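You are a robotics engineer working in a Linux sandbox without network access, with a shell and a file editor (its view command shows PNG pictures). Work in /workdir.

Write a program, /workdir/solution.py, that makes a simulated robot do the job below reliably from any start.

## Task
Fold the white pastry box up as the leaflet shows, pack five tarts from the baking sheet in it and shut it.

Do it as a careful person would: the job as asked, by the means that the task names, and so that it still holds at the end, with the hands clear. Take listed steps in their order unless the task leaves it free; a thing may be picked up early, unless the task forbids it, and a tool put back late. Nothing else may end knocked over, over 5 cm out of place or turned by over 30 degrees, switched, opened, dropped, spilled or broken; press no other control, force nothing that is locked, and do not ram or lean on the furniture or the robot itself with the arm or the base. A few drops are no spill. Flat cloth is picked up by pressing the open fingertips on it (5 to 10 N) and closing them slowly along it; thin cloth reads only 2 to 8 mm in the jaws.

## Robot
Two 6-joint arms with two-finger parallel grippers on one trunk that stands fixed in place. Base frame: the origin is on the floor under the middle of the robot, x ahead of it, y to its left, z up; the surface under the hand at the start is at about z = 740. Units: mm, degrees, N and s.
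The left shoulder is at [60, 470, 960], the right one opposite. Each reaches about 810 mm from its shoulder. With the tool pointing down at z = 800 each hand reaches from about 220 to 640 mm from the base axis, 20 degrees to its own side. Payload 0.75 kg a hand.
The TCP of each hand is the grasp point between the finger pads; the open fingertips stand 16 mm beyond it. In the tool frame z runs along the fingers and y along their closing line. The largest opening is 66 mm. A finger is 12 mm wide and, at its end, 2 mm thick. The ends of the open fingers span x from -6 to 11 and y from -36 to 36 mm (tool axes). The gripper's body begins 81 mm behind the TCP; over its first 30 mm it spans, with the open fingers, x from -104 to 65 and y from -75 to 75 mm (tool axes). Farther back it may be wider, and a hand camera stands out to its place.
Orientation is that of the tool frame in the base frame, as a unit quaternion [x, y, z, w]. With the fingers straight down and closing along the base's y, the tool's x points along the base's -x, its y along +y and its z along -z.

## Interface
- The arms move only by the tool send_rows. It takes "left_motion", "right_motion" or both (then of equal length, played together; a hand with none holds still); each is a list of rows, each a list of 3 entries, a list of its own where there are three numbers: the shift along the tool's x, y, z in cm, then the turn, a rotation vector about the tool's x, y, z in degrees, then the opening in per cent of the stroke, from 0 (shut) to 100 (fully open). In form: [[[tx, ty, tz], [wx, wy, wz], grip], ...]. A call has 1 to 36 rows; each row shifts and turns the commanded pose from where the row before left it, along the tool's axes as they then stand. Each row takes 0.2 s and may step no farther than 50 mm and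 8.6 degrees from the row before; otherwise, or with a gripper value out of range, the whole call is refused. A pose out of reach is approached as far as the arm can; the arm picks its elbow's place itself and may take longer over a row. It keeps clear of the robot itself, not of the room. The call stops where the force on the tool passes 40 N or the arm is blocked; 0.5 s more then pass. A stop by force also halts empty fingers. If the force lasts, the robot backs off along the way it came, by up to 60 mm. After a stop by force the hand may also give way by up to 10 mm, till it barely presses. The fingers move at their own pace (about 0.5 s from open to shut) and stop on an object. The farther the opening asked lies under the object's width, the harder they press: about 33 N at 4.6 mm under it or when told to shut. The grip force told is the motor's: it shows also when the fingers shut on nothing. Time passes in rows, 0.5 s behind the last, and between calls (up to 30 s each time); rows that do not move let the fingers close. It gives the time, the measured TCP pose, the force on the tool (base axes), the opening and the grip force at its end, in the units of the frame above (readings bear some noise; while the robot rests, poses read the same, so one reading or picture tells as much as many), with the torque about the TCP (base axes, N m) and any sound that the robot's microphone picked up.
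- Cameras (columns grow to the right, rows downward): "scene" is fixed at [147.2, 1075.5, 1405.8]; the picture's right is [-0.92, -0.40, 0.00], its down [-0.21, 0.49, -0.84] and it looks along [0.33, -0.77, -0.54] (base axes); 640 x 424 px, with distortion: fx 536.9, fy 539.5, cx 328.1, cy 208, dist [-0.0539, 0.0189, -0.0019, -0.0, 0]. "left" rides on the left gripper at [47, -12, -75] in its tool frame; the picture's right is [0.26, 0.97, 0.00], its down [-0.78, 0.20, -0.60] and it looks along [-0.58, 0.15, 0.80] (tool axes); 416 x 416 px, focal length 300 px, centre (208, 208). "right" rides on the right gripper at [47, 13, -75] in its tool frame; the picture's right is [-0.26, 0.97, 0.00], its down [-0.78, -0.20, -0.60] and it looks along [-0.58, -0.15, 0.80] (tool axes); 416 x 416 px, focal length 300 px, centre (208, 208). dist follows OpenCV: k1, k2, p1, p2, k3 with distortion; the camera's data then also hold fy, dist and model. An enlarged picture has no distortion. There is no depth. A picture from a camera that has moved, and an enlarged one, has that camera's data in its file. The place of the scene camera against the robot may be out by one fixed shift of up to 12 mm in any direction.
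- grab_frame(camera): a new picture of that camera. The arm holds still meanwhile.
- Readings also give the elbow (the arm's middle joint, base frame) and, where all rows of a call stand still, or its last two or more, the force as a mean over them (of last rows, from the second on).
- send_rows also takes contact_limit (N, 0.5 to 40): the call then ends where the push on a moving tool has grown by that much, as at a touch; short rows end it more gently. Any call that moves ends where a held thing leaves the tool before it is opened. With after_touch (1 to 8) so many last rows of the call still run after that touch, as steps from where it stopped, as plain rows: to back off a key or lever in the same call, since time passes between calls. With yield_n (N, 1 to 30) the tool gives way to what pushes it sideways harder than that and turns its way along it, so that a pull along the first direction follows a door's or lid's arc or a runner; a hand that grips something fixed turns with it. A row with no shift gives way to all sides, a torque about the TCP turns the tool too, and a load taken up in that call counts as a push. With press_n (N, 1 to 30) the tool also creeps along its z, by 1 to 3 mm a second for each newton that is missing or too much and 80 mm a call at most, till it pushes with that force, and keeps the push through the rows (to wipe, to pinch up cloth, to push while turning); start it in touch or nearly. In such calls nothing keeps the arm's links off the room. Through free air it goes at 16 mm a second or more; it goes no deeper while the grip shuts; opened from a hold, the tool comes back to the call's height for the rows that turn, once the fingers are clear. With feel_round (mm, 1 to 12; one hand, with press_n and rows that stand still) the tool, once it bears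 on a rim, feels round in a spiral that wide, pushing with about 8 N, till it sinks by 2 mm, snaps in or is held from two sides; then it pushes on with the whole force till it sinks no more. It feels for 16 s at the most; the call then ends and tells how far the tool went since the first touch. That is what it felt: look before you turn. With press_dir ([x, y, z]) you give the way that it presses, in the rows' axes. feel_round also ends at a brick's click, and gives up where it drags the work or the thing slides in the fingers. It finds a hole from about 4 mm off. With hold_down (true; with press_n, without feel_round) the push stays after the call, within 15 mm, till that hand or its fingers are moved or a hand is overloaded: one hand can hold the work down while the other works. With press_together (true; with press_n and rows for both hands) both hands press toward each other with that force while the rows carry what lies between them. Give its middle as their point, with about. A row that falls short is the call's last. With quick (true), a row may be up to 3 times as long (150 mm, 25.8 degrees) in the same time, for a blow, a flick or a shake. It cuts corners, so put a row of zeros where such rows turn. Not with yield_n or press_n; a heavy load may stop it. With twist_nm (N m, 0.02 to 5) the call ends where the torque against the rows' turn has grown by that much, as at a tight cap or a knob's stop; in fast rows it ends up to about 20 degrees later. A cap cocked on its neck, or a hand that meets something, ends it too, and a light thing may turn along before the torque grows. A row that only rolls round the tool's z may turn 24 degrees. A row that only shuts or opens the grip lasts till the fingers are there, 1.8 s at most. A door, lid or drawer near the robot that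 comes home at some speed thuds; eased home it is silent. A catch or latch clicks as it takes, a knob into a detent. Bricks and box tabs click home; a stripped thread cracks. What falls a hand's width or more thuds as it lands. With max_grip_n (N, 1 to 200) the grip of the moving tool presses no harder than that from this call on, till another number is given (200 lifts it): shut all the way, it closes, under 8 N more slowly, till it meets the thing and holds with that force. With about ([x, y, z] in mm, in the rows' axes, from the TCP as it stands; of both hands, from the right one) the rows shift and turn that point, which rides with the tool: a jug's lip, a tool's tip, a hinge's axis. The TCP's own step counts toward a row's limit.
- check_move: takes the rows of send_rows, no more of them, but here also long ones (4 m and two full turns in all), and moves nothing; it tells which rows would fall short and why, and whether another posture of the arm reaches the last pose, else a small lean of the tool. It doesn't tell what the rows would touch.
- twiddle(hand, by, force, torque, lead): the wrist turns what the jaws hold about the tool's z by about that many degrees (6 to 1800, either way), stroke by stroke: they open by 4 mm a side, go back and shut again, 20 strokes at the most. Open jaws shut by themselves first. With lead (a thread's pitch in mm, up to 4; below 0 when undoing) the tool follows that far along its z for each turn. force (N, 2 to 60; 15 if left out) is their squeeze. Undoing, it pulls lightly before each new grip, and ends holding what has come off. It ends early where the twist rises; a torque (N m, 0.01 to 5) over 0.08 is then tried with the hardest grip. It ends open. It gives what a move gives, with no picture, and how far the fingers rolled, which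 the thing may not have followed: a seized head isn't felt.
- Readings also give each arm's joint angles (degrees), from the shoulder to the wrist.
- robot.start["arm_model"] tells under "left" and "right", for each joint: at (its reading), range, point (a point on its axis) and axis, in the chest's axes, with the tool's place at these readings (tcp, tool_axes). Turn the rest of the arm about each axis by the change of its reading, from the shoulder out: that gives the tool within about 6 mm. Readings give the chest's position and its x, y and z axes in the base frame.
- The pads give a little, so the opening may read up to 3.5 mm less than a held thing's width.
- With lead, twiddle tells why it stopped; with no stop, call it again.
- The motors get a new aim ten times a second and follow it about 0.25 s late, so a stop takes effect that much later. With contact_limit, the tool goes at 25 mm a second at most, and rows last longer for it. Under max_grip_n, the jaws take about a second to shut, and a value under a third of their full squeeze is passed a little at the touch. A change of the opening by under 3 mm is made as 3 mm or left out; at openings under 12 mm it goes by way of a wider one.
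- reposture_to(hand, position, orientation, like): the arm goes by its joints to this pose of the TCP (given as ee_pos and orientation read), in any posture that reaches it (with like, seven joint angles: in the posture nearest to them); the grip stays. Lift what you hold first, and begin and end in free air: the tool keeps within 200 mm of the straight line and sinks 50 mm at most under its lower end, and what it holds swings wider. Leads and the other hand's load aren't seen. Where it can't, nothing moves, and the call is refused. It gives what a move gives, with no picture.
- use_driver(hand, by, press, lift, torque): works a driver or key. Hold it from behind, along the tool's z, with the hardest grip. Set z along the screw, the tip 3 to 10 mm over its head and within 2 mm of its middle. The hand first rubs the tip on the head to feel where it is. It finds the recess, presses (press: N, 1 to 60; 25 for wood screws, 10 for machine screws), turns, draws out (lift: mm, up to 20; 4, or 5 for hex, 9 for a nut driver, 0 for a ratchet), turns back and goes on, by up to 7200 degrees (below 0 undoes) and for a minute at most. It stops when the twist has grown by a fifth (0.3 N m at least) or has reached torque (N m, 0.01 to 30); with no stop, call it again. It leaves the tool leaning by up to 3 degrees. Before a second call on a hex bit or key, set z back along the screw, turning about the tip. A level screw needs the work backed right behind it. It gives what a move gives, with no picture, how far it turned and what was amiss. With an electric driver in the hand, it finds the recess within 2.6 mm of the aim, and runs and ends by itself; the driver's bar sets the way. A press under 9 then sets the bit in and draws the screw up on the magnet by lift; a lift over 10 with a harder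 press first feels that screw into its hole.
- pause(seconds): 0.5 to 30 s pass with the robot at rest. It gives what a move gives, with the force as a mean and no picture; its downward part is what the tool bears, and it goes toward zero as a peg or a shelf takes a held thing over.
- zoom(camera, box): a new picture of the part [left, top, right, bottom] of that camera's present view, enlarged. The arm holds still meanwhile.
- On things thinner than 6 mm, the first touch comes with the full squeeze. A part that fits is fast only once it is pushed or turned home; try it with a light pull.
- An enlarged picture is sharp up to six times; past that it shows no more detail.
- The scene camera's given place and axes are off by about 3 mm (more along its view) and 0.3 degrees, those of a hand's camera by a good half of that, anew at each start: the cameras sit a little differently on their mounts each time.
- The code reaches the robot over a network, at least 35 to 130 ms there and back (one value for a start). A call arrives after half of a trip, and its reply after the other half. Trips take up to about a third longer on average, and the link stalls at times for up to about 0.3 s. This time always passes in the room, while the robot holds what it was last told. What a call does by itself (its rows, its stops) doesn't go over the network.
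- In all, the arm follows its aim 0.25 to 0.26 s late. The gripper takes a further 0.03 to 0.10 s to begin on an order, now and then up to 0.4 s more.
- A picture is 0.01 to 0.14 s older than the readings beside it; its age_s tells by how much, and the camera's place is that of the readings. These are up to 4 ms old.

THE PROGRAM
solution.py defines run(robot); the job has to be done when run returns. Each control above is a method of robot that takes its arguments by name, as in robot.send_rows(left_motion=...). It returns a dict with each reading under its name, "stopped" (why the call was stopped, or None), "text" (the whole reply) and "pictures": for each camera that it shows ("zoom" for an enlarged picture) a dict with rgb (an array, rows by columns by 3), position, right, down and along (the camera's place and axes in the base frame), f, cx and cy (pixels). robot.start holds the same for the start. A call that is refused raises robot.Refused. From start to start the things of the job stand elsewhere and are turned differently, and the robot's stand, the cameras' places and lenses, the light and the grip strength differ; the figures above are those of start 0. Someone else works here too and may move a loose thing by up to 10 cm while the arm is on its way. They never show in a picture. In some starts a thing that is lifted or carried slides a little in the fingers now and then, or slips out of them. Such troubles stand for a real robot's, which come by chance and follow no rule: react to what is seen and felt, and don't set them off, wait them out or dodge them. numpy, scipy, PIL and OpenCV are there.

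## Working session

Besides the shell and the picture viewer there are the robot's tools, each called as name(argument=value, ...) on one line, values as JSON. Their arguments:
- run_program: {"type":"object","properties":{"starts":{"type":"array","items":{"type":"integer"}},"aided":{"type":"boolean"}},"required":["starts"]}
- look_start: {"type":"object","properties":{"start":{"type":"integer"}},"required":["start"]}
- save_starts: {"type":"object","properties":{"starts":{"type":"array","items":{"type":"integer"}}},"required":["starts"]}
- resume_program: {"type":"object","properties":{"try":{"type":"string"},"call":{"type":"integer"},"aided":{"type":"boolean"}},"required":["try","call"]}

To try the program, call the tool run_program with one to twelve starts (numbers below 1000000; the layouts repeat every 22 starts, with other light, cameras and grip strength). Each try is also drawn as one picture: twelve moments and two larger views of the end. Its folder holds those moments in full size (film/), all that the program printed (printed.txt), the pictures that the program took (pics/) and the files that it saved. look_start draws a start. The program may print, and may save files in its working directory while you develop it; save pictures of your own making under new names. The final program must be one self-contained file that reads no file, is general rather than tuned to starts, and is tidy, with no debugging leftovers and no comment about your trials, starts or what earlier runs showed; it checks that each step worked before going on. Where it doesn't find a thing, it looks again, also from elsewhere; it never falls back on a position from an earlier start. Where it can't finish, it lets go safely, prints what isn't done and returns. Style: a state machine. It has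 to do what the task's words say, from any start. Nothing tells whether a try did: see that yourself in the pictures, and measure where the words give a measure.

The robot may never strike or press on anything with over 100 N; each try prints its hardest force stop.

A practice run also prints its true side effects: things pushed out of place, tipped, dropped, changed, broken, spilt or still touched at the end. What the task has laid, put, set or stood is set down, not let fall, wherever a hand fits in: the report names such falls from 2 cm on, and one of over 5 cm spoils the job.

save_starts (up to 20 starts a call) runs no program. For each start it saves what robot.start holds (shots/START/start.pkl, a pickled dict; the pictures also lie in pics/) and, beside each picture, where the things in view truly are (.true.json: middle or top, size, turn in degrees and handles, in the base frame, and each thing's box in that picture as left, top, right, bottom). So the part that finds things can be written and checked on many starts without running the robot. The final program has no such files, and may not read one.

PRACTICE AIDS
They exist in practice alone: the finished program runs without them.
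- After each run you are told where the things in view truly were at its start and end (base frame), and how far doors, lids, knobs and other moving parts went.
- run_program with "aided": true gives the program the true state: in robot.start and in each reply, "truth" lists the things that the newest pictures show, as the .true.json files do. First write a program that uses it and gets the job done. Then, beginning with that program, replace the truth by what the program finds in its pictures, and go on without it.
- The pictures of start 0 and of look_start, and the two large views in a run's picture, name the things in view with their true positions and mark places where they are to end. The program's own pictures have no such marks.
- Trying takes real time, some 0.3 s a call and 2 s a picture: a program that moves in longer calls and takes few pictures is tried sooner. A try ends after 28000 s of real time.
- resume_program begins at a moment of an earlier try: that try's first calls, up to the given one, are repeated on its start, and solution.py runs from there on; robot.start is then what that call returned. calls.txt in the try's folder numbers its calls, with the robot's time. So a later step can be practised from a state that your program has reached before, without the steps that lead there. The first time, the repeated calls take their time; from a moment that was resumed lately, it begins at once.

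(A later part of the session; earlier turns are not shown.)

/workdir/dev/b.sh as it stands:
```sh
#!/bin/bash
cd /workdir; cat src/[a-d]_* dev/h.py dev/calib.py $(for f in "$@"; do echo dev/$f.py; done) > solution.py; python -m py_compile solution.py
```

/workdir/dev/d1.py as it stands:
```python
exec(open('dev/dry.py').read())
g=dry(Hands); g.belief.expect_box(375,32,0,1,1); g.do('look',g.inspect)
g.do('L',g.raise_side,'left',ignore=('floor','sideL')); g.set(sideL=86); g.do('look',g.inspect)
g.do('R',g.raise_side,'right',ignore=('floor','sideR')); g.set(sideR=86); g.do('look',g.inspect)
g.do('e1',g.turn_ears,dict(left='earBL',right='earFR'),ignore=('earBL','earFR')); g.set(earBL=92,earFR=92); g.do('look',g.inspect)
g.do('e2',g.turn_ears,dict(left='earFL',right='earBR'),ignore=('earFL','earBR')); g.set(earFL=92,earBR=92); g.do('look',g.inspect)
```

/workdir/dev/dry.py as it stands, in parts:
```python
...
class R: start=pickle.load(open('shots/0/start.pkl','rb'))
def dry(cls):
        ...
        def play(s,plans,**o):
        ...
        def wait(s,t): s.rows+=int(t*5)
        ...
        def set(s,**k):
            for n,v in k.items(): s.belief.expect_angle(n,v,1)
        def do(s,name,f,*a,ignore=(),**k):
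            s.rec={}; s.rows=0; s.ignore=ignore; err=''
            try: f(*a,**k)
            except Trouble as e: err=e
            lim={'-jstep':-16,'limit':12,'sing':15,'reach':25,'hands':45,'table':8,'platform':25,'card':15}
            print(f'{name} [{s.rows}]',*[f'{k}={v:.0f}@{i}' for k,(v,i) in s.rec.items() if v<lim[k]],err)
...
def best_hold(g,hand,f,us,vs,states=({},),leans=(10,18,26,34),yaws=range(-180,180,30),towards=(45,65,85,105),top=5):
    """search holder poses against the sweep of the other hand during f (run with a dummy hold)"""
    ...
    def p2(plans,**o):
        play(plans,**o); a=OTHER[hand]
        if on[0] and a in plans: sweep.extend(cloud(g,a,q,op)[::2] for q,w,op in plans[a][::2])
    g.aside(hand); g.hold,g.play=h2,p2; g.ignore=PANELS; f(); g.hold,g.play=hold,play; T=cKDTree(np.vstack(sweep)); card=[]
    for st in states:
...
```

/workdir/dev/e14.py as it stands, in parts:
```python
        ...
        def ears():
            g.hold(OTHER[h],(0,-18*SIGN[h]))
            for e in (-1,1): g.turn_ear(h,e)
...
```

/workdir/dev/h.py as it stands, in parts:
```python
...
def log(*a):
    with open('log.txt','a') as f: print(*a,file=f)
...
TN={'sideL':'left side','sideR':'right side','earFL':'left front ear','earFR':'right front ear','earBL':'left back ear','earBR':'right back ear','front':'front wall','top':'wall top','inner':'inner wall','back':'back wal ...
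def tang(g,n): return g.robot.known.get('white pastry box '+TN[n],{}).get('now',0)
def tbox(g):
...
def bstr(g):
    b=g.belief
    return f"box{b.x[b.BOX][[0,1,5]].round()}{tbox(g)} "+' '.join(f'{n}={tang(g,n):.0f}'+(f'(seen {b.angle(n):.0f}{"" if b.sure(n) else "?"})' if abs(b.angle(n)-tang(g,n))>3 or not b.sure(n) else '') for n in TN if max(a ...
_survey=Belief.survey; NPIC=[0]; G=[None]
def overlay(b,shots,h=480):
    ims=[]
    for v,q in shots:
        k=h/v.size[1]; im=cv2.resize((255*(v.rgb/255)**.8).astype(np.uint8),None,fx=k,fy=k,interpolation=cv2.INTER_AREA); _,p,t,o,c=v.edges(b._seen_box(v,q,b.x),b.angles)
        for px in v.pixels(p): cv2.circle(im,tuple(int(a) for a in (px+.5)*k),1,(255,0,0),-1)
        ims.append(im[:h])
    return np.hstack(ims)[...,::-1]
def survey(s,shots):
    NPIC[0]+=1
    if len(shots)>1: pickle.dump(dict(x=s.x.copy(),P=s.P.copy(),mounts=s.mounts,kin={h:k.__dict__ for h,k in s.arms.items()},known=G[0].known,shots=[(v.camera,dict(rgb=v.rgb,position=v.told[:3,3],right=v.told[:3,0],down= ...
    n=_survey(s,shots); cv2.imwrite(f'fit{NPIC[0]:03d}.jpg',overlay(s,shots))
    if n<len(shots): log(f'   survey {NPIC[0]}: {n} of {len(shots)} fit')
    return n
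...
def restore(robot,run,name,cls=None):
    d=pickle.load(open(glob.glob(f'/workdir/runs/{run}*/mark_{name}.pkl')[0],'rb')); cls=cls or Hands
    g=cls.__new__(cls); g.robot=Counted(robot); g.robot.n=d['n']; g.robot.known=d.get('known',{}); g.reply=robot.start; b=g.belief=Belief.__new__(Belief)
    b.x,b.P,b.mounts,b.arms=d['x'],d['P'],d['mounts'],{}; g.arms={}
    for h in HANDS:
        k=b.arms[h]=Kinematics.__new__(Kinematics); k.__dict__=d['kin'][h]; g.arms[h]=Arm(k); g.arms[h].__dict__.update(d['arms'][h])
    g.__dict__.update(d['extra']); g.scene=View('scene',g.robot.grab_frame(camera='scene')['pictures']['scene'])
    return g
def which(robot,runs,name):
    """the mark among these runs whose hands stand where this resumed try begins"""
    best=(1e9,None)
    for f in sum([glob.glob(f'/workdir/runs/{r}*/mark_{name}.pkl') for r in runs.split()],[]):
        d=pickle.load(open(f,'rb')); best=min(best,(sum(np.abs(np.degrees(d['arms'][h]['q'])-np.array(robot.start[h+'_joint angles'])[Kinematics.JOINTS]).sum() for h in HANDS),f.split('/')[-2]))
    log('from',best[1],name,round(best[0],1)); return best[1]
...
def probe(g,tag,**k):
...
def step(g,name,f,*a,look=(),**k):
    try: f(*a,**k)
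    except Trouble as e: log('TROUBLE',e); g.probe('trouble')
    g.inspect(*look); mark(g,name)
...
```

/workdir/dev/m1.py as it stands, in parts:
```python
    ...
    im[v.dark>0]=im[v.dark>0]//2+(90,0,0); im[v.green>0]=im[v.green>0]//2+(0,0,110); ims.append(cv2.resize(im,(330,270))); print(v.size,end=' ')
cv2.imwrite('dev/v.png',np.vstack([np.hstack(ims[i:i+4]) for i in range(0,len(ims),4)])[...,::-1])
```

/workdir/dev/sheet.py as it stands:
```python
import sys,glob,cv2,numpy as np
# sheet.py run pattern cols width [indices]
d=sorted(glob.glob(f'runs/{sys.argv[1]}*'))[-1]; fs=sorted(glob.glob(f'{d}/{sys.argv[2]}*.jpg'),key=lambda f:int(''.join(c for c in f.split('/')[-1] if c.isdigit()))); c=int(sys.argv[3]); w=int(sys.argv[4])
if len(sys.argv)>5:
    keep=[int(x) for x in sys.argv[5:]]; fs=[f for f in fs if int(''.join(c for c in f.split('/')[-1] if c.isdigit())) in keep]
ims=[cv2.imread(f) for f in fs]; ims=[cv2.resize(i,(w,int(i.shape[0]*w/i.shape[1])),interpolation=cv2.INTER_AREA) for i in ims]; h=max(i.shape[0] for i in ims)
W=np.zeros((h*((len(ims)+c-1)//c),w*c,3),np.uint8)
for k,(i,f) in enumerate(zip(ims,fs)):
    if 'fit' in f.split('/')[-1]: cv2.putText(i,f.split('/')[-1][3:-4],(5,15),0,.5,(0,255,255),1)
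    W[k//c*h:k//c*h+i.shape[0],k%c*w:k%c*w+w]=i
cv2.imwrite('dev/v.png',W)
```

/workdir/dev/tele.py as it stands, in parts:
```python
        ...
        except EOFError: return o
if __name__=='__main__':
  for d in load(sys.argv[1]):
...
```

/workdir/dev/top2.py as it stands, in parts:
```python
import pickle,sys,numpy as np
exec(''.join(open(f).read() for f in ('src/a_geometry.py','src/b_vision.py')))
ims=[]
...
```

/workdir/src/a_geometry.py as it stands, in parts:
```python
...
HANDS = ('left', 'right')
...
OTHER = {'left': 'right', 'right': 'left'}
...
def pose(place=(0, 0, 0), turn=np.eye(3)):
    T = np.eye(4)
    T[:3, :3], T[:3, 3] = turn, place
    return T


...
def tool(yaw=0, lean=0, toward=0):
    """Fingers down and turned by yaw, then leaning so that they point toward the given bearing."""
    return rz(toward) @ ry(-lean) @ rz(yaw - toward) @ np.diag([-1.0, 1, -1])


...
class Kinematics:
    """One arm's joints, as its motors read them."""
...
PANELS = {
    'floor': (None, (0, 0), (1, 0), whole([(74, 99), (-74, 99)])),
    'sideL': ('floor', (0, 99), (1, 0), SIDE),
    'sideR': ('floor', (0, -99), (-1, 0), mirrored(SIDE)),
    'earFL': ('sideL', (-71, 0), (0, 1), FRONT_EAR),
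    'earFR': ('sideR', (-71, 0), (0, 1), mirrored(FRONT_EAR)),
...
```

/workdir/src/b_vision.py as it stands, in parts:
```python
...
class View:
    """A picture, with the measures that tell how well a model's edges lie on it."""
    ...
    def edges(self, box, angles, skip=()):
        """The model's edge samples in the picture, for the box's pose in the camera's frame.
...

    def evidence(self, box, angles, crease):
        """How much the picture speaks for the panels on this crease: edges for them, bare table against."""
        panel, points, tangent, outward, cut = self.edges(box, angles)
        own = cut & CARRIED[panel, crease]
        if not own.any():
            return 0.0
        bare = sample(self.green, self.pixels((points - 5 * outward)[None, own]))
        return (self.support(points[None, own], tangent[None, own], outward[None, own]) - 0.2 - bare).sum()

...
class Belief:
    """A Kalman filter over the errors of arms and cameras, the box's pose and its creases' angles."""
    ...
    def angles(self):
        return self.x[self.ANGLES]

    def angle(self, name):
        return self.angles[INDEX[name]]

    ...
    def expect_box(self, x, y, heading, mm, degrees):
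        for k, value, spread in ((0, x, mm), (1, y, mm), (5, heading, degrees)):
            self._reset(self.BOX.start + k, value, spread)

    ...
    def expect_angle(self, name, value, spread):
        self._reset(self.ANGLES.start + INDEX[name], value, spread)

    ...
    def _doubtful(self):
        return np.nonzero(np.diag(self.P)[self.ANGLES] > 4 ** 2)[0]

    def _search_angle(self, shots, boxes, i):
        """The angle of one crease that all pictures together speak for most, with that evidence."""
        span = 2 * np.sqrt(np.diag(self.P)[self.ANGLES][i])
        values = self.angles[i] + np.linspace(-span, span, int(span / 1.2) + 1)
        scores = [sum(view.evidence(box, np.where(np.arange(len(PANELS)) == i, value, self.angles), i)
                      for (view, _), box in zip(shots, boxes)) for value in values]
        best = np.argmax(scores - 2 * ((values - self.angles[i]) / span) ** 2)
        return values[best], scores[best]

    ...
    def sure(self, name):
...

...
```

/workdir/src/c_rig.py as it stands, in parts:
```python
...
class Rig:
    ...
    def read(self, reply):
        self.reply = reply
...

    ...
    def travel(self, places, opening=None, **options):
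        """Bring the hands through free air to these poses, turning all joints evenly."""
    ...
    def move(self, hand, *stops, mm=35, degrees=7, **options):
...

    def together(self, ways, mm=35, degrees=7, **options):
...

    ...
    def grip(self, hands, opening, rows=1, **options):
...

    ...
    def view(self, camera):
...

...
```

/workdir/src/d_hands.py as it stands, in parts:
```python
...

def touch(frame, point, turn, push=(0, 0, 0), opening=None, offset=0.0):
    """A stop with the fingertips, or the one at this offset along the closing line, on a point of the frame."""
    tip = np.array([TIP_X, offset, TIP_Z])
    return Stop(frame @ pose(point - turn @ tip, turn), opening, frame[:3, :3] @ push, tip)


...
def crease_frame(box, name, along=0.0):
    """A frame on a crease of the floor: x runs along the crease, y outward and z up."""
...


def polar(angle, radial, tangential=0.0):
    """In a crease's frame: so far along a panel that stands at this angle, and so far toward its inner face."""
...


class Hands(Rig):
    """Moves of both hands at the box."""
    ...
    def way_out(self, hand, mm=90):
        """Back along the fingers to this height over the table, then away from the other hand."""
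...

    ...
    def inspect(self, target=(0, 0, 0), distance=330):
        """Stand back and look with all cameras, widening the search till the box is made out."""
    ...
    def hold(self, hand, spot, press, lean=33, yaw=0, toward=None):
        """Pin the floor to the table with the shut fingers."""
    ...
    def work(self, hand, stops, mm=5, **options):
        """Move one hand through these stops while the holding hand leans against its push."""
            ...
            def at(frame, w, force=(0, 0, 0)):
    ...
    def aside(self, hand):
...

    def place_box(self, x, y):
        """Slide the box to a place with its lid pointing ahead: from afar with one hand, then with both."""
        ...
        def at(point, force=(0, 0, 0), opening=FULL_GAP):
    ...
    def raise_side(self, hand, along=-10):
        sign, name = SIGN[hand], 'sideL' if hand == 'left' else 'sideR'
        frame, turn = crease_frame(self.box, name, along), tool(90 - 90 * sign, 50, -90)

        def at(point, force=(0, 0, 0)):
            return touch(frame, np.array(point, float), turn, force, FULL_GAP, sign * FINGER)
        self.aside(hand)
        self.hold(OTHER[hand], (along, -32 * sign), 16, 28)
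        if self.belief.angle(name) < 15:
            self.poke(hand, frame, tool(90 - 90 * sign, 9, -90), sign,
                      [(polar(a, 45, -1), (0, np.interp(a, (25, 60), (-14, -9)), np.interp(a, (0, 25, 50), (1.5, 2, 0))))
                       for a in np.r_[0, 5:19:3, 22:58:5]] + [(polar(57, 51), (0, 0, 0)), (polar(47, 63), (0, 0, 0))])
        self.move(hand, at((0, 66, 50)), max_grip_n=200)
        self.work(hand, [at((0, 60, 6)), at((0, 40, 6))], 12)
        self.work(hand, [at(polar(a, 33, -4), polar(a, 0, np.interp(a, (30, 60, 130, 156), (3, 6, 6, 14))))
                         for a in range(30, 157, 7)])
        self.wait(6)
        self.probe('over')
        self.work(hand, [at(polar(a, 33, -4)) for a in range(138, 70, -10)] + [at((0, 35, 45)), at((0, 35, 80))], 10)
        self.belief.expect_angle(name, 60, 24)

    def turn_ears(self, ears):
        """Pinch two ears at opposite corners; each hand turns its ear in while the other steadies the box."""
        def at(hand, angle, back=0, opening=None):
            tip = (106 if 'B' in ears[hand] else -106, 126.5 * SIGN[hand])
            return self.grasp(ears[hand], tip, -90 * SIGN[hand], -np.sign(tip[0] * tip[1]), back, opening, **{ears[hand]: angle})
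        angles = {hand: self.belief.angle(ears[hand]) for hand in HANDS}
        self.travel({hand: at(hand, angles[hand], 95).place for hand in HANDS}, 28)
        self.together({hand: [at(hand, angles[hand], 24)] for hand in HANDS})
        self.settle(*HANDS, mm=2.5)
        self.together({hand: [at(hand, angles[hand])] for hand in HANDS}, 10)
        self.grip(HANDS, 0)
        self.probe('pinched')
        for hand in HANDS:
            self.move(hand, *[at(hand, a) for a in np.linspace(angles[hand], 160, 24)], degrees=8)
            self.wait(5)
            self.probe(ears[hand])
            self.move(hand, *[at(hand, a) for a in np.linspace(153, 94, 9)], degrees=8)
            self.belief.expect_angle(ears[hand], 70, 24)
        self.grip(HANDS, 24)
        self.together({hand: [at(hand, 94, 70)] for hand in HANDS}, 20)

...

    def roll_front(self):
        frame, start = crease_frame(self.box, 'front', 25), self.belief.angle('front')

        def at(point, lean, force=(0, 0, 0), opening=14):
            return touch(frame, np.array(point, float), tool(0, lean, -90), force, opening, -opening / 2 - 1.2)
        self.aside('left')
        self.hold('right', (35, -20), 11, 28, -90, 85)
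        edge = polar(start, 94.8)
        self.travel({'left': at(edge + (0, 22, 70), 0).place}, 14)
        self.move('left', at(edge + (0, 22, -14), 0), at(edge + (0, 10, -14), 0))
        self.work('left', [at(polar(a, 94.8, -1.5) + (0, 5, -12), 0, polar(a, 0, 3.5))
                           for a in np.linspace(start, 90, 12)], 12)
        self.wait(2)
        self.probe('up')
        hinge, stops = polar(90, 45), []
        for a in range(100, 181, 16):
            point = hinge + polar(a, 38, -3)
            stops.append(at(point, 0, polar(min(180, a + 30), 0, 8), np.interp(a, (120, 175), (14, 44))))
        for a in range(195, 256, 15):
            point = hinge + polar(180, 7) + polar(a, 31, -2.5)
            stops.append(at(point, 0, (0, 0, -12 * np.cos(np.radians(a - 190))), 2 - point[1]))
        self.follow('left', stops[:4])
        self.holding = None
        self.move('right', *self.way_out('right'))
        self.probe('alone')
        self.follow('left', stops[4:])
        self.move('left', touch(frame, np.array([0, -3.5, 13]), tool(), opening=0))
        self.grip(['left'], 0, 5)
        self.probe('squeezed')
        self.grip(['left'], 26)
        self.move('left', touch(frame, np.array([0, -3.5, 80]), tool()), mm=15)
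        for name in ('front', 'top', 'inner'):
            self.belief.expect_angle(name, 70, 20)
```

```bash
cd /workdir; python - <<'EOF'
s=open('src/d_hands.py').read()
s=s.replace("""            self.move(hand, *[at(hand, a) for a in np.linspace(153, 94, 9)], degrees=8)
            self.belief.expect_angle(ears[hand], 70, 24)
""","""            self.move(hand, *[at(hand, a) for a in np.r_[153:{'left': 66, 'right': 90}[hand]:-7.3]], degrees=8)
            self.belief.expect_angle(ears[hand], 70, 24)
        self.together({hand: [at(hand, 94)] for hand in HANDS})
""").replace("np.linspace(angles[hand], 160, 24)","np.linspace(angles[hand], 158, 24)")
open('src/d_hands.py','w').write(s)
EOF
python dev/d1.py | tail -4
cat > dev/e23.py <<'EOF'
@guarded
def run(robot):
    g=restore(robot,which(robot,'032','cal'),'cal')
    for h in HANDS: step(g,'side'+h[0].upper(),g.raise_side,h)
    if min(g.belief.angle(n) for n in ('sideL','sideR'))<70: return
    for k,e in enumerate((dict(left='earFL',right='earBR'),dict(left='earBL',right='earFR'))): step(g,f'ears{k}',g.turn_ears,e)
    g.place_box(440,20); log(bstr(g))
    Hands.probe=lambda g,t: probe(g,t,pt=(-90,0,40),w=130)
    step(g,'poked',g.raise_front,look=[(-40,0,0)])
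EOF
dev/b.sh e23
```

```text
e1 [146] hands=15@132b[ 8 17 149]l[-33 -87 -99]r[-110  23 -97] card=6@129rsideR 
look [14] hands=40@1b[-38 31 220]l[ -54 -103 -101]r[-110 -23 -97] 
e2 [157] limit=9@97rj1 hands=15@143b[ -8 17 149]l[-33 87 -99]r[-110 -23 -97] card=6@79lsideL 
look [13] hands=40@1b[ -8 -58 220]l[-139  51 -95]r[ -25  75 -103] 
```

resume_program(try="032_start15", call=76, aided=true)

```text
start 15: the program ran to its end; ended at 202 s after 56 calls; force stops 0; side effects: tart sheet was pushed out of place; picture: runs/046_start15/film.png
truly, at the start (base frame, mm): white pastry box middle [338.0, 277.0, 741.0], turned -87.0 degrees; tart middle [497.0, -5.0, 753.0], turned 136.0 degrees; white pastry box inside top [339.0, 277.0, 743.0], turned -87.0 degrees; tart middle [357.0, -37.0, 753.0], turned -104.0 degrees; tart middle [387.0, -121.0, 753.0], turned -64.0 degrees; tart middle [412.0, 21.0, 753.0], turned 176.0 degrees; tart middle [442.0, -63.0, 753.0], turned -144.0 degrees; baking sheet middle [413.0, -35.0, 744.0], turned 136.0 degrees; white pastry box right side middle [345.0, 156.0, 741.0], turned to 0.0 degrees (shut 90.0, open 0.0); white pastry box back wall middle [434.0, 283.0, 741.0], turned to -0.0 degrees (shut 90.0, open 0.0); white pastry box front wall middle [241.0, 272.0, 741.0], turned to -0.0 degrees (shut 90.0, open 0.0); white pastry box right back ear middle [441.0, 162.0, 741.0], turned to 0.0 degrees (shut 90.0, open 0.0); white pastry box right front ear middle [246.0, 150.0, 741.0], turned to -0.0 degrees (shut 90.0, open 0.0); white pastry box wall top middle [215.0, 270.0, 741.0], turned to -0.0 degrees (shut 90.0, open 0.0); white pastry box inner wall middle [190.0, 269.0, 741.0], turned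 to 0.0 degrees (shut 90.0, open 0.0); white pastry box left side middle [330.0, 399.0, 741.0], turned to 0.0 degrees (shut 90.0, open 0.0)
truly, at the end (base frame, mm): white pastry box middle [373.0, 36.0, 742.0], turned -88.0 degrees; tart middle [480.0, -332.0, 753.0], turned 137.0 degrees; white pastry box inside top [374.0, 36.0, 743.0], turned -88.0 degrees; tart middle [340.0, -365.0, 753.0], turned -103.0 degrees; tart middle [372.0, -449.0, 753.0], turned -63.0 degrees; tart middle [394.0, -307.0, 753.0], turned 177.0 degrees; tart middle [426.0, -391.0, 753.0], turned -143.0 degrees; white pastry box right side middle [377.0, -62.0, 764.0], turned to 92.2 degrees (shut 90.0, open 0.0); white pastry box right front ear middle [284.0, -83.0, 765.0], turned to -38.3 degrees (shut 90.0, open 0.0); white pastry box right back ear middle [468.0, -74.0, 765.0], turned to -38.4 degrees (shut 90.0, open 0.0); white pastry box left front ear middle [272.0, 144.0, 764.0], turned to -24.9 degrees (shut 90.0, open 0.0); white pastry box wall top middle [250.0, 31.0, 742.0], turned to 0.0 degrees (shut 90.0, open 0.0); white pastry box inner wall middle [225.0, 30.0, 742.0], turned to 0.0 degrees (shut 90.0, open 0.0); white pastry box front wall middle [276.0, 32.0, 742.0], turned to 0.1 degrees (shut 90.0, open 0.0); white pastry box left side middle [369.0, 136.0, 764.0], turned to 88.4 degrees (shut 90.0, open 0.0); white pastry box back wall middle [469.0, 40.0, 742.0], turned to -0.0 degrees (shut 90.0, open 0.0)
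truly, parts that move: white pastry box right side turns from 90 (shut) to 0 (open) degrees: 0 at the start, 0 to 158.5 on the way, 92.2 at the end; white pastry box back wall turns from 90 (shut) to 0 (open) degrees: -0 at the start, -0 to 0.1 on the way, -0 at the end; white pastry box front wall turns from 90 (shut) to 0 (open) degrees: -0 at the start, -0 to 0.1 on the way, 0.1 at the end; white pastry box right back ear turns from 90 (shut) to 0 (open) degrees: 0 at the start, -71.3 to 0.3 on the way, -38.4 at the end; white pastry box right front ear turns from 90 (shut) to 0 (open) degrees: -0 at the start, -71.3 to 0.2 on the way, -38.3 at the end; white pastry box wall top turns from 90 (shut) to 0 (open) degrees: -0 at the start, -0 to -0 on the way, 0 at the end; white pastry box inner wall turns from 90 (shut) to 0 (open) degrees: 0 at the start, 0 to 0 on the way, 0 at the end; white pastry box left side turns from 90 (shut) to 0 (open) degrees: 0 at the start, 0 to 152.5 on the way, 88.4 at the end
```

```bash
cd /workdir; cat runs/046*/log.txt; python dev/sheet.py 046 snap 6 310
```

```text
from 032_start15 cal 0.7
  1 0 [388,36,1] sideL=43 l:lag[-3.1  7.9 -5.9] F[-4. 14. -1.] g66 r:lag[-1.2  3.7  1.3] F[ 3. -7. 20.] g0
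  2 8 [388,36,1] sideL=27 l:lag[-0.3  0.3 -0.9] F[ 9. -8. -5.] g66 r:lag[-1.1  3.6  1.2] F[ 3.  4. 21.] g0
  3 over [388,36,1] sideL=152 earFL=-51 earBL=-51 l:lag[1.7 2.  2.1] F[-1.  5. 13.] g65 r:lag[-1.   3.7  1.3] F[ 2. -2. 20.] g0
MARK sideL call 103 t=151 box[383.  24.   2.][380,26,2] sideL=88(seen 60?) earFL=-25(seen 0) earBL=-25(seen 0)
  5 0 [381,28,3] sideL=88 sideR=59 earFL=-25 earBL=-25 l:lag[ 1.8 -2.6  2. ] F[ 1.  8. 19.] g0 r:lag[ -6.  -14.9 -14.8] F[ -3. -11.   2.] g66
  6 8 [381,28,3] sideR=30 l:lag[ 2.3 -1.9  1.7] F[ 4. -3. 18.] g0 r:lag[-2.8 -1.1 -3.1] F[ 9. 10. -5.] g66
  7 over [380,28,3] sideR=158 earFR=-71 earBR=-71 l:lag[ 2.4 -1.9  1.7] F[ 3.  1. 18.] g0 r:lag[ 2.1 -1.9  5. ] F[-2. -6. 12.] g65
MARK sideR call 132 t=201 box[376.  35.   2.][373,36,2] sideL=88(seen 60?) sideR=92(seen 60?) earFL=-25(seen 0) earFR=-38(seen 0) earBL=-25(seen 0) earBR=-38(seen 0)
```

```bash
cd /workdir; python - <<'EOF'
s=open('src/b_vision.py').read()
s=s.replace('''    def evidence(self, box, angles, crease):
        """How much the picture speaks for the panels on this crease: edges for them, bare table against."""
        panel, points, tangent, outward, cut = self.edges(box, angles)''','''    def evidence(self, box, angles, crease, skip):
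        """How much the picture speaks for the panels on this crease: edges for them, bare table against."""
        panel, points, tangent, outward, cut = self.edges(box, angles, skip)''')
s=s.replace('''        scores = [sum(view.evidence(box, np.where(np.arange(len(PANELS)) == i, value, self.angles), i)''','''        skip = [j for j in self._doubtful() if j != i]
        scores = [sum(view.evidence(box, np.where(np.arange(len(PANELS)) == i, value, self.angles), i, skip)''')
open('src/b_vision.py','w').write(s)
s=open('src/d_hands.py').read()
s=s.replace("""        self.belief.expect_angle(name, 60, 24)
""","""        self.belief.expect_angle(name, 60, 24)
        for ear in ('earF', 'earB'):
            self.belief.expect_angle(ear + name[-1], -22, 17)
""")
open('src/d_hands.py','w').write(s)
EOF
cat > dev/sv.py <<'EOF'
# sv.py file [name=value,spread ...]: re-run a saved survey offline
import pickle,sys,glob,time,numpy as np
exec(''.join(open(f).read() for f in sorted(glob.glob('src/[a-b]_*')))); np.set_printoptions(precision=0,suppress=True,linewidth=200)
h=open('dev/h.py').read(); exec(h[h.index('TN='):h.index('def tang')]); exec(h[h.index('def overlay'):h.index('def survey')])
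def load(f):
    d=pickle.load(open(f,'rb')); b=Belief.__new__(Belief); b.x,b.P,b.mounts,b.arms=d['x'],d['P'],d['mounts'],{}
    for h in HANDS: k=b.arms[h]=Kinematics.__new__(Kinematics); k.__dict__=d['kin'][h]
    return b,[(View(c,p),q) for c,p,q in d['shots']],d['known']
def show(b,known):
    t=lambda n: known.get('white pastry box '+TN[n],{}).get('now',0); c=known['white pastry box']
    return f"box{b.x[b.BOX][[0,1,5]]}[{c['centre'][0]:.0f},{c['centre'][1]:.0f},{c['yaw']+90:.0f}] "+' '.join(f'{n}={t(n):.0f}({b.angle(n):.0f}{"" if b.sure(n) else "?"})' for n in TN if max(abs(b.angle(n)),abs(t(n)))>2.5)
if __name__=='__main__':
    b,shots,known=load(glob.glob(f'runs/{sys.argv[1]}*/survey{int(sys.argv[2]):03d}.pkl')[0])
    for a in sys.argv[3:]: n,v=a.split('='); b.expect_angle(n,*map(float,v.split(',')))
    t=time.time(); print(b.survey(shots),show(b,known),f'{time.time()-t:.1f}s'); cv2.imwrite('dev/v.png',overlay(b,shots))
EOF
python dev/sv.py 046 4 earFL=-22,17 earBL=-22,17;  python dev/sv.py 046 8 earFL=-22,17 earBL=-22,17 earFR=-22,17 earBR=-22,17
sed -i "s/g.set(sideR=86)/g.set(sideR=90,earFL=-40,earFR=-40,earBL=-40,earBR=-40)/" dev/d1.py; python dev/d1.py | tail -4
```

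```text
3 box[383.  25.   2.][380,26,2] sideL=88(88) earFL=-25(-25) earBL=-25(-25) 1.8s
3 box[375.  35.   2.][373,36,2] sideL=88(88) sideR=92(92) earFL=-25(-25) earFR=-38(-39) earBL=-25(-25) earBR=-38(-38) 2.3s
e1 [198] hands=6@186b[ 15 22 141]l[-29 -79 -91]r[-110 -23 -97] card=6@181rsideR 
look [14] hands=32@1b[-38 46 211]l[ -38 -104 -93]r[-110 -23 -97] 
e2 [208] limit=4@139rj1 reach=16@139r hands=6@196b[-15 22 141]l[-29 79 -91]r[-110  23 -97] card=6@107lsideL 
look [13] reach=21@1r hands=32@1b[ 38 46 211]l[-38 104 -93]r[-110  23 -97] 
```

View /workdir/dev/v.png

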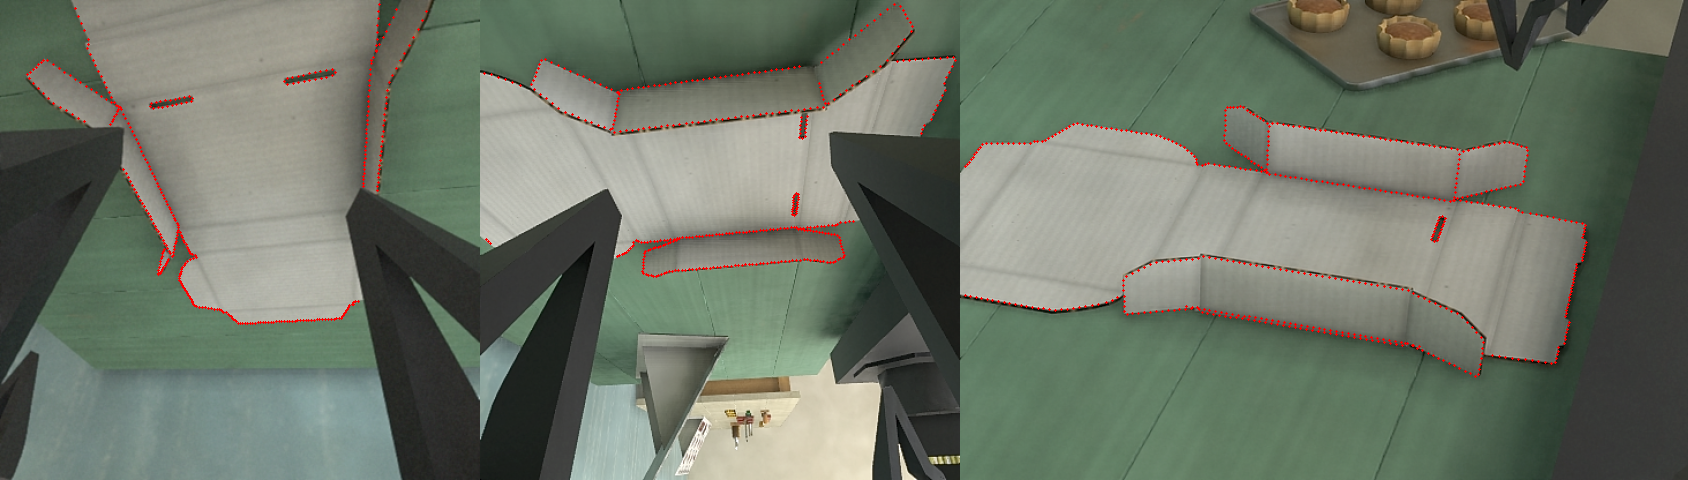

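```bash
cd /workdir; python - <<'EOF'
s=open('src/d_hands.py').read()
a=s.index("        for hand in HANDS:\n            self.move(hand, *[at(hand, a) for a in np.linspace(angles[hand], 158"); b=s.index("        self.together({hand: [at(hand, 94)]")
s=s[:a]+'''        for hand, back in zip(HANDS, (WAITING, 94)):
            self.move(hand, *[at(hand, a) for a in span(angles[hand], 158, 7.8)], degrees=8)
            self.wait(5)
            self.probe(ears[hand])
            self.move(hand, *[at(hand, a) for a in span(158, back, 7.8)], degrees=8)
            self.belief.expect_angle(ears[hand], 70, 24)
'''+s[b:]
s=s.replace("self.together({hand: [at(hand, 94)] for hand in HANDS})","self.move('left', *[at('left', a) for a in span(WAITING, 94, 7.8)], degrees=8)")
s=s.replace("def touch(frame","WAITING = 60\n\n\ndef span(first, last, step):\n    \"\"\"Even steps of at most this size from the first value (left out) to the last.\"\"\"\n    return np.linspace(first, last, int(abs(last - first) / step) + 2)[1:]\n\n\ndef touch(frame",1)
open('src/d_hands.py','w').write(s)
EOF
cat > dev/d2.py <<'EOF'
exec(open('dev/dry.py').read())
for WAITING in (20,40,55,70):
  g=dry(Hands); g.belief.expect_box(375,32,0,1,1); g.set(sideL=90,sideR=90,earFL=-35,earFR=-35,earBL=-35,earBR=-35); g.inspect()
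  g.do(f'{WAITING} e1',g.turn_ears,dict(left='earFL',right='earBR'),ignore=('earFL','earBR')); g.set(earFL=92,earBR=92); g.inspect()
  g.do('e2',g.turn_ears,dict(left='earBL',right='earFR'),ignore=('earBL','earFR'))
EOF
python dev/d2.py
```

```text
20 e1 [175] limit=4@112rj1 reach=17@111r hands=29@122b[-36  4 140]l[ 37 101 -97]r[-110  23 -97] card=6@126rsideR 
e2 [165] hands=29@112b[ 36  4 141]l[ 37 -101 -97]r[-110 -23 -97] card=6@116rsideR 
40 e1 [170] limit=4@110rj1 reach=17@109r hands=19@152b[-20 19 141]l[ 24 94 -97]r[-110 -23 -97] card=6@124rsideR 
e2 [160] hands=19@142b[ 20 19 141]l[ 24 -94 -97]r[-110  23 -97] card=6@114rsideR 
55 e1 [167] limit=4@108rj1 reach=17@107r hands=7@151b[-40 -0 140]l[-27 82 -97]r[-110  23 -97] card=6@122rsideR 
e2 [157] hands=7@141b[ 40 -0 141]l[-27 -82 -97]r[-110 -23 -97] card=6@112rsideR 
70 e1 [163] limit=4@106rj1 reach=17@105r hands=2@117b[-22 16 141]l[-24 75 -97]r[-110 -15 -97] card=6@120rsideR 
e2 [153] hands=2@107b[ 22 16 141]l[-24 -75 -97]r[-110  15 -97] card=6@110rsideR 
```

```bash
cd /workdir; sed -i "s/tip, -90 \* SIGN\[hand\], -np.sign(tip\[0\] \* tip\[1\])/tip, (-90 + TILT * np.sign(tip[0])) * SIGN[hand], -np.sign(tip[0] * tip[1])/" src/d_hands.py; sed -i "s/^WAITING = 60/WAITING, TILT = 60, 10/" src/d_hands.py
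cat > dev/d2.py <<'EOF'
exec(open('dev/dry.py').read())
for WAITING,TILT in ((94,8),(94,14),(75,8),(75,14)):
  g=dry(Hands); g.belief.expect_box(375,32,0,1,1); g.set(sideL=90,sideR=90,earFL=-35,earFR=-35,earBL=-35,earBR=-35); g.inspect()
  g.do(f'{WAITING} {TILT} e1',g.turn_ears,dict(left='earFL',right='earBR'),ignore=('earFL','earBR')); g.set(earFL=92,earBR=92); g.inspect()
  g.do('e2',g.turn_ears,dict(left='earBL',right='earFR'),ignore=('earBL','earFR'))
EOF
python dev/d2.py
```

```text
94 8 e1 [157] hands=0@143b[-39 -29 155]l[-110  23 -97]r[-110  -8 -97] card=4@57lsideL 
e2 [147] hands=0@133b[ 39 -29 155]l[-110 -23 -97]r[-110  8 -97] card=4@106rsideR 
94 14 e1 [158] limit=11@33lj5 hands=21@147b[-21 -24 164]l[-120  41 -95]r[-110  23 -97] card=3@145rsideR 
e2 [147] hands=21@136b[ 21 -24 164]l[-120 -41 -95]r[-110 -23 -97] card=3@75lsideL 
75 8 e1 [161] hands=26@113b[ 2 13 155]l[ -44  92 -106]r[-110  23 -97] card=4@57lsideL 
e2 [151] hands=26@103b[ -2 13 155]l[ -44 -92 -106]r[-110 -23 -97] card=4@108rsideR 
75 14 e1 [162] limit=11@33lj5 card=3@147rsideR 
e2 [151] hands=42@3b[-53 -73 292]l[ -26 -116 -111]r[-110 -23 -97] card=3@136rsideR 
```

```bash
cd /workdir; sed -i "s/(-90 + TILT \* np.sign(tip\[0\]))/(12 * np.sign(tip[0]) - 90)/; s/WAITING, 94/72, 94/g; /^WAITING, TILT/,+2d" src/d_hands.py; grep -n "WAITING\|TILT" src/d_hands.py; sed -n 1,16p src/d_hands.py
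cat > dev/e24.py <<'EOF'
@guarded
def run(robot):
    g=restore(robot,which(robot,'046','sideR'),'sideR')
    for n in ('earFL','earFR','earBL','earBR'): g.belief.expect_angle(n,-22,17)
    g.inspect(); log(bstr(g))
    for k,e in enumerate((dict(left='earFL',right='earBR'),dict(left='earBL',right='earFR'))): step(g,f'ears{k}',g.turn_ears,e)
    g.place_box(440,20); log(bstr(g))
    Hands.probe=lambda g,t: probe(g,t,pt=(-90,0,40),w=130)
    step(g,'poked',g.raise_front,look=[(-40,0,0)])
EOF
dev/b.sh e24
```

```text
# ---------------------------------------------------------------- what the hands can do

FINGER = (FULL_GAP + TIP_THICKNESS) / 2


def span(first, last, step):
    """Even steps of at most this size from the first value (left out) to the last."""
    return np.linspace(first, last, int(abs(last - first) / step) + 2)[1:]


def touch(frame, point, turn, push=(0, 0, 0), opening=None, offset=0.0):
    """A stop with the fingertips, or the one at this offset along the closing line, on a point of the frame."""
    tip = np.array([TIP_X, offset, TIP_Z])
    return Stop(frame @ pose(point - turn @ tip, turn), opening, frame[:3, :3] @ push, tip)
```

resume_program(try="046_start15", call=132, aided=true)

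```text
start 15: the program ran to its end; ended at 370 s after 106 calls; force stops 0; side effects: tart sheet was pushed out of place; picture: runs/047_start15/film.png
truly, at the start (base frame, mm): white pastry box middle [338.0, 277.0, 741.0], turned -87.0 degrees; tart middle [497.0, -5.0, 753.0], turned 136.0 degrees; white pastry box inside top [339.0, 277.0, 743.0], turned -87.0 degrees; tart middle [357.0, -37.0, 753.0], turned -104.0 degrees; tart middle [387.0, -121.0, 753.0], turned -64.0 degrees; tart middle [412.0, 21.0, 753.0], turned 176.0 degrees; tart middle [442.0, -63.0, 753.0], turned -144.0 degrees; baking sheet middle [413.0, -35.0, 744.0], turned 136.0 degrees; white pastry box right side middle [345.0, 156.0, 741.0], turned to 0.0 degrees (shut 90.0, open 0.0); white pastry box back wall middle [434.0, 283.0, 741.0], turned to -0.0 degrees (shut 90.0, open 0.0); white pastry box front wall middle [241.0, 272.0, 741.0], turned to -0.0 degrees (shut 90.0, open 0.0); white pastry box right back ear middle [441.0, 162.0, 741.0], turned to 0.0 degrees (shut 90.0, open 0.0); white pastry box right front ear middle [246.0, 150.0, 741.0], turned to -0.0 degrees (shut 90.0, open 0.0); white pastry box wall top middle [215.0, 270.0, 741.0], turned to -0.0 degrees (shut 90.0, open 0.0); white pastry box inner wall middle [190.0, 269.0, 741.0], turned to 0.0 degrees (shut 90.0, open 0.0); white pastry box left side middle [330.0, 399.0, 741.0], turned to 0.0 degrees (shut 90.0, open 0.0)
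truly, at the end (base frame, mm): white pastry box middle [426.0, 12.0, 741.0], turned -88.0 degrees; tart middle [480.0, -332.0, 753.0], turned 137.0 degrees; white pastry box inside top [428.0, 12.0, 743.0], turned -88.0 degrees; tart middle [340.0, -365.0, 753.0], turned -103.0 degrees; tart middle [372.0, -449.0, 753.0], turned -63.0 degrees; tart middle [394.0, -307.0, 753.0], turned 177.0 degrees; tart middle [426.0, -391.0, 753.0], turned -143.0 degrees; white pastry box inner wall middle [304.0, 8.0, 798.0], turned to 1.4 degrees (shut 90.0, open 0.0); white pastry box right side middle [429.0, -87.0, 764.0], turned to 90.6 degrees (shut 90.0, open 0.0); white pastry box right front ear middle [357.0, -61.0, 764.0], turned to 88.6 degrees (shut 90.0, open 0.0); white pastry box wall top middle [320.0, 9.0, 778.0], turned to 1.4 degrees (shut 90.0, open 0.0); white pastry box front wall middle [337.0, 9.0, 759.0], turned to 49.2 degrees (shut 90.0, open 0.0); white pastry box left front ear middle [353.0, 81.0, 765.0], turned to 90.1 degrees (shut 90.0, open 0.0); white pastry box right back ear middle [500.0, -59.0, 764.0], turned to 87.7 degrees (shut 90.0, open 0.0); white pastry box left side middle [423.0, 112.0, 764.0], turned to 87.2 degrees (shut 90.0, open 0.0); baking sheet middle [397.0, -362.0, 744.0], turned 137.0 degrees
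truly, parts that move: white pastry box right side turns from 90 (shut) to 0 (open) degrees: 0 at the start, 0 to 158.5 on the way, 90.6 at the end; white pastry box back wall turns from 90 (shut) to 0 (open) degrees: -0 at the start, -0.5 to 0.3 on the way, -0 at the end; white pastry box front wall turns from 90 (shut) to 0 (open) degrees: -0 at the start, -0 to 90.6 on the way, 49.2 at the end; white pastry box right back ear turns from 90 (shut) to 0 (open) degrees: 0 at the start, -71.3 to 150.5 on the way, 87.7 at the end; white pastry box right front ear turns from 90 (shut) to 0 (open) degrees: -0 at the start, -71.3 to 151.3 on the way, 88.6 at the end; white pastry box wall top turns from 90 (shut) to 0 (open) degrees: -0 at the start, -0 to 12 on the way, 1.4 at the end; white pastry box inner wall turns from 90 (shut) to 0 (open) degrees: 0 at the start, -0.1 to 11.2 on the way, 1.4 at the end; white pastry box left side turns from 90 (shut) to 0 (open) degrees: 0 at the start, 0 to 152.5 on the way, 87.2 at the end
```

```bash
cd /workdir; cat runs/047*/log.txt; python dev/sheet.py 047 snap 6 310
```

```text
from 046_start15 sideR 0.6
box[376.  35.   2.][373,36,2] sideL=88 sideR=92 earFL=-25 earFR=-38 earBL=-25 earBR=-38
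  2 pinched [373,36,2] sideL=88 sideR=92 earFL=-25 earFR=-38 earBL=-25 earBR=-38 l:lag[0.4 0.3 0.8] F[ 0. -2.  6.] g2 r:lag[ 0.1 -0.6  0.7] F[4. 6. 6.] g2
  3 earFL [370,36,4,tilt1] sideL=85 earFL=154 l:lag[ 1.7  4.5 -3.3] F[-2.  2.  1.] g2 r:lag[ 1.3 -2.1  0.9] F[2. 3. 6.] g2
  4 earBR [370,36,3] sideR=89 earFL=71 earBR=150 l:lag[ 3.2  5.1 -0.1] F[-3.  1.  1.] g2 r:lag[-1.  -1.7 -1.1] F[-4. -3.  1.] g2
MARK ears0 call 162 t=251 box[373.  39.   2.][371,40,2] sideL=88 sideR=90 earFL=90 earFR=-38 earBL=-25 earBR=88
  6 pinched [371,41,2] sideL=88 earFL=90 earBR=88 l:lag[-1.4  1.3 -0.8] F[-2.  2.  3.] g2 r:lag[-0.1  0.4  0.5] F[-1. -2.  7.] g2
  7 earBL [369,42,2] earBL=152 l:lag[-2.   1.6 -1.5] F[-6.  4.  3.] g2 r:lag[ 1.2 -0.5  0.5] F[-1. -0.  7.] g2
  8 earFR [367,42,0,tilt1] earFR=151 earBL=70 l:lag[-0.3  0.5 -3.9] F[ 3. -2. -4.] g2 r:lag[ 6.1 -6.5 -1.4] F[-5. -6.  3.] g2
MARK ears1 call 186 t=296 box[372.  39.   2.][369,40,2] sideL=87 sideR=91 earFL=90 earFR=89 earBL=89 earBR=88
box[430.  14.   2.][426,14,2] sideL=87 sideR=91 earFL=90 earFR=88 earBL=89 earBR=88
  11 0 [426,14,2] earFR=88 earBL=89 front=12 top=11 inner=10 l:lag[-2.5  0.3 -1.3] F[-8.  1. -5.] g66 r:lag[ 1.8  1.7 -0. ] F[10.  3. 16.] g0
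  12 8 [426,14,2] front=18 l:lag[-3.2  0.  -2. ] F[-6. -2.  6.] g66 r:lag[ 1.7  1.5 -0. ] F[-1. -4. 15.] g0
  13 16 [427,14,2] front=6 top=1 inner=1 l:lag[0.9 0.1 0.4] F[-0. -1.  4.] g66 r:lag[ 1.5  0.9 -0.1] F[2. 1. 6.] g0
  14 0 [426,13,2] front=33 top=8 inner=7 l:lag[-11.3  -0.5  -4.7] F[-3. -2. -7.] g66 r:lag[ 2.5  2.  -0. ] F[10.  4. 13.] g0
  15 8 [426,13,2] front=52 l:lag[-9.5 -3.4 -0. ] F[-1. -2. -7.] g46 r:lag[2.5 1.9 0.1] F[ 2. -0. 12.] g0
  16 16 [426,13,2] front=85 l:lag[-7.8 -1.8 -2.5] F[-8. 11.  3.] g26 r:lag[ 2.5  1.9 -0. ] F[-4. -6. 11.] g0
  17 24 [426,13,2] front=91 l:lag[-4.9 -1.8 -2.2] F[-10.  12.   3.] g26 r:lag[2.4 1.9 0. ] F[-4. -5. 12.] g0
  18 up [426,13,2] l:lag[-6.1 -1.5 -1.8] F[-8. 10.  3.] g26 r:lag[2.4 1.9 0.1] F[-3. -5. 11.] g0
MARK poked call 238 t=369 box[429.  11.   2.][426,12,2] sideL=87 sideR=91 earFL=90 earFR=89 earBL=89 earBR=88 front=49
```

```bash
cd /workdir
python - <<'EOF'
s=open('src/d_hands.py').read()
a=s.index("    def roll_front")
s=s[:a]+'''    def roll_front(self):
        frame = crease_frame(self.box, 'front', 15)

        def at(front, top, inner, way=0, push=0, off=0):
            point = polar(front, 45) + polar(front + top, 7) + polar(front + top + inner, 34, -1.5 - off)
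            lean = np.interp(front + top + inner, (50, 90, 135, 160, 180), (12, 30, 20, 10, 0))
            opening = 44 if front + top + inner < 185 else 3 - point[1]
            return touch(frame, point, tool(180, lean, -90), polar(way, push), opening, opening / 2 + 1.2)
        start = self.belief.angle('front')
        self.aside('left')
        self.hold('right', (18, -14), 14, 28, -90, 100)
        first = at(start, 0, 0, off=20)
        self.travel({'left': pose((0, 0, 60)) @ first.place}, 44)
        self.move('left', first)
        self.work('left', [at(a, 0, 0, a + 90, 3.5, off=3) for a in span(start, 88, 5)], 12)
        self.probe('up')
        for step in ((6, 5, 200, 3.5), (11, 9, 220, 6.5), (19, 14, 232, 10.5), (28, 17, 240, 12.5), (45, 12, 250, 9.5),
                     (62, 9, 260, 7.5), (80, 9, 265, 7)):
            self.work('left', [at(90, *step)], 3)
            self.probe(str(step))
        self.holding = None
        self.move('right', *self.way_out('right'))
        self.probe('alone')
        for step in ((90, 15, 270, 10), (90, 28, 270, 15), (90, 45, 280, 11), (90, 60, 295, 9), (90, 75, 310, 7)):
            self.work('left', [at(90, *step)], 3)
            self.probe(str(step))
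        self.move('left', touch(frame, np.array([0, -3.5, 13]), tool(180), opening=0))
        self.grip(['left'], 0, 5)
        self.probe('squeezed')
        self.grip(['left'], 26)
        self.probe('open')
        self.move('left', touch(frame, np.array([0, -3.5, 80]), tool(180)), mm=15)
        for name in ('front', 'top', 'inner'):
            self.belief.expect_angle(name, 70, 20)
'''
open('src/d_hands.py','w').write(s)
EOF
cat > dev/d1.py <<'EOF'
exec(open('dev/dry.py').read())
g=dry(Hands); g.belief.expect_box(428,12,0,1,1); g.do('look',g.inspect)
g.set(sideL=90,sideR=90,earFL=90,earFR=90,earBL=90,earBR=90,front=49)
g.do('roll',g.roll_front,ignore=('floor','front','top','inner')); g.set(front=90,top=90,inner=90); g.do('look',g.inspect)
EOF
python dev/d1.py
cat > dev/e25.py <<'EOF'
@guarded
def run(robot):
    g=restore(robot,which(robot,'047','poked'),'poked')
    Hands.probe=lambda g,t: probe(g,t,pt=(-65,0,45),w=115)
    step(g,'rolled',g.roll_front)
EOF
dev/b.sh e25
```

```text
look [14] 
roll [123] hands=1@91b[-34 -81 184]l[ -94  24 -119]r[ 25 -68 -88] platform=16@54l card=14@112learFL 
look [30] 
```

```bash
cd /workdir; python - <<'EOF'
s=open('dev/dry.py').read()
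s=s.replace("        play(plans,**o); a=OTHER[hand]\n","        play(plans,**o); a=OTHER[hand]\n        if list(plans)==[hand]: on[0]=0\n")
open('dev/dry.py','w').write(s)
EOF
sed -i "s/        frame = crease_frame(self.box, 'front', 15)/        frame = crease_frame(self.box, 'front', 22)/" src/d_hands.py
cat > dev/d2.py <<'EOF'
exec(open('dev/dry.py').read())
g=dry(Hands); g.belief.expect_box(428,12,0,1,1); g.do('look',g.inspect)
g.set(sideL=90,sideR=90,earFL=90,earFR=90,earBL=90,earBR=90,front=49)
best_hold(g,'right',g.roll_front,(20,35,48),(-25,-10,5),leans=(24,32),towards=(65,85,105,120),top=10,states=({},dict(front=90,top=90)))
EOF
time python dev/d2.py
```

```text
look [14] 
    25.8 20 -10 32 -90 105 hand 26 card 11 lim 12
    25.3 20 -25 24 -90 105 hand 25 card 12 lim 13
    24.3 35 -25 24 -90 85 hand 28 card 10 lim 16
    20.2 35 -10 24 -90 85 hand 20 card 10 lim 14
    19.3 35 -25 32 -180 85 hand 19 card 8 lim 10
    18.7 35 5 32 -90 85 hand 20 card 7 lim 14
    18.6 35 -10 32 -90 85 hand 27 card 7 lim 16
    17.4 35 -10 24 0 85 hand 17 card 7 lim 13
    17.2 20 -10 24 -90 105 hand 17 card 14 lim 11
    16.8 35 -10 32 -180 85 hand 17 card 9 lim 13
real	0m19.510s
user	0m18.388s
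sys	0m0.090s
```

```bash
cd /workdir; sed -i "s/self.hold('right', (18, -14), 14, 28, -90, 100)/self.hold('right', (20, -14), 14, 31, -90, 105)/" src/d_hands.py; python dev/d1.py; dev/b.sh e25
```

```text
look [14] 
roll [123] hands=3@89b[-32 -84 160]l[-104  25 -96]r[ 18 -75 -96] platform=16@54l card=8@112learFL 
look [30] 
```

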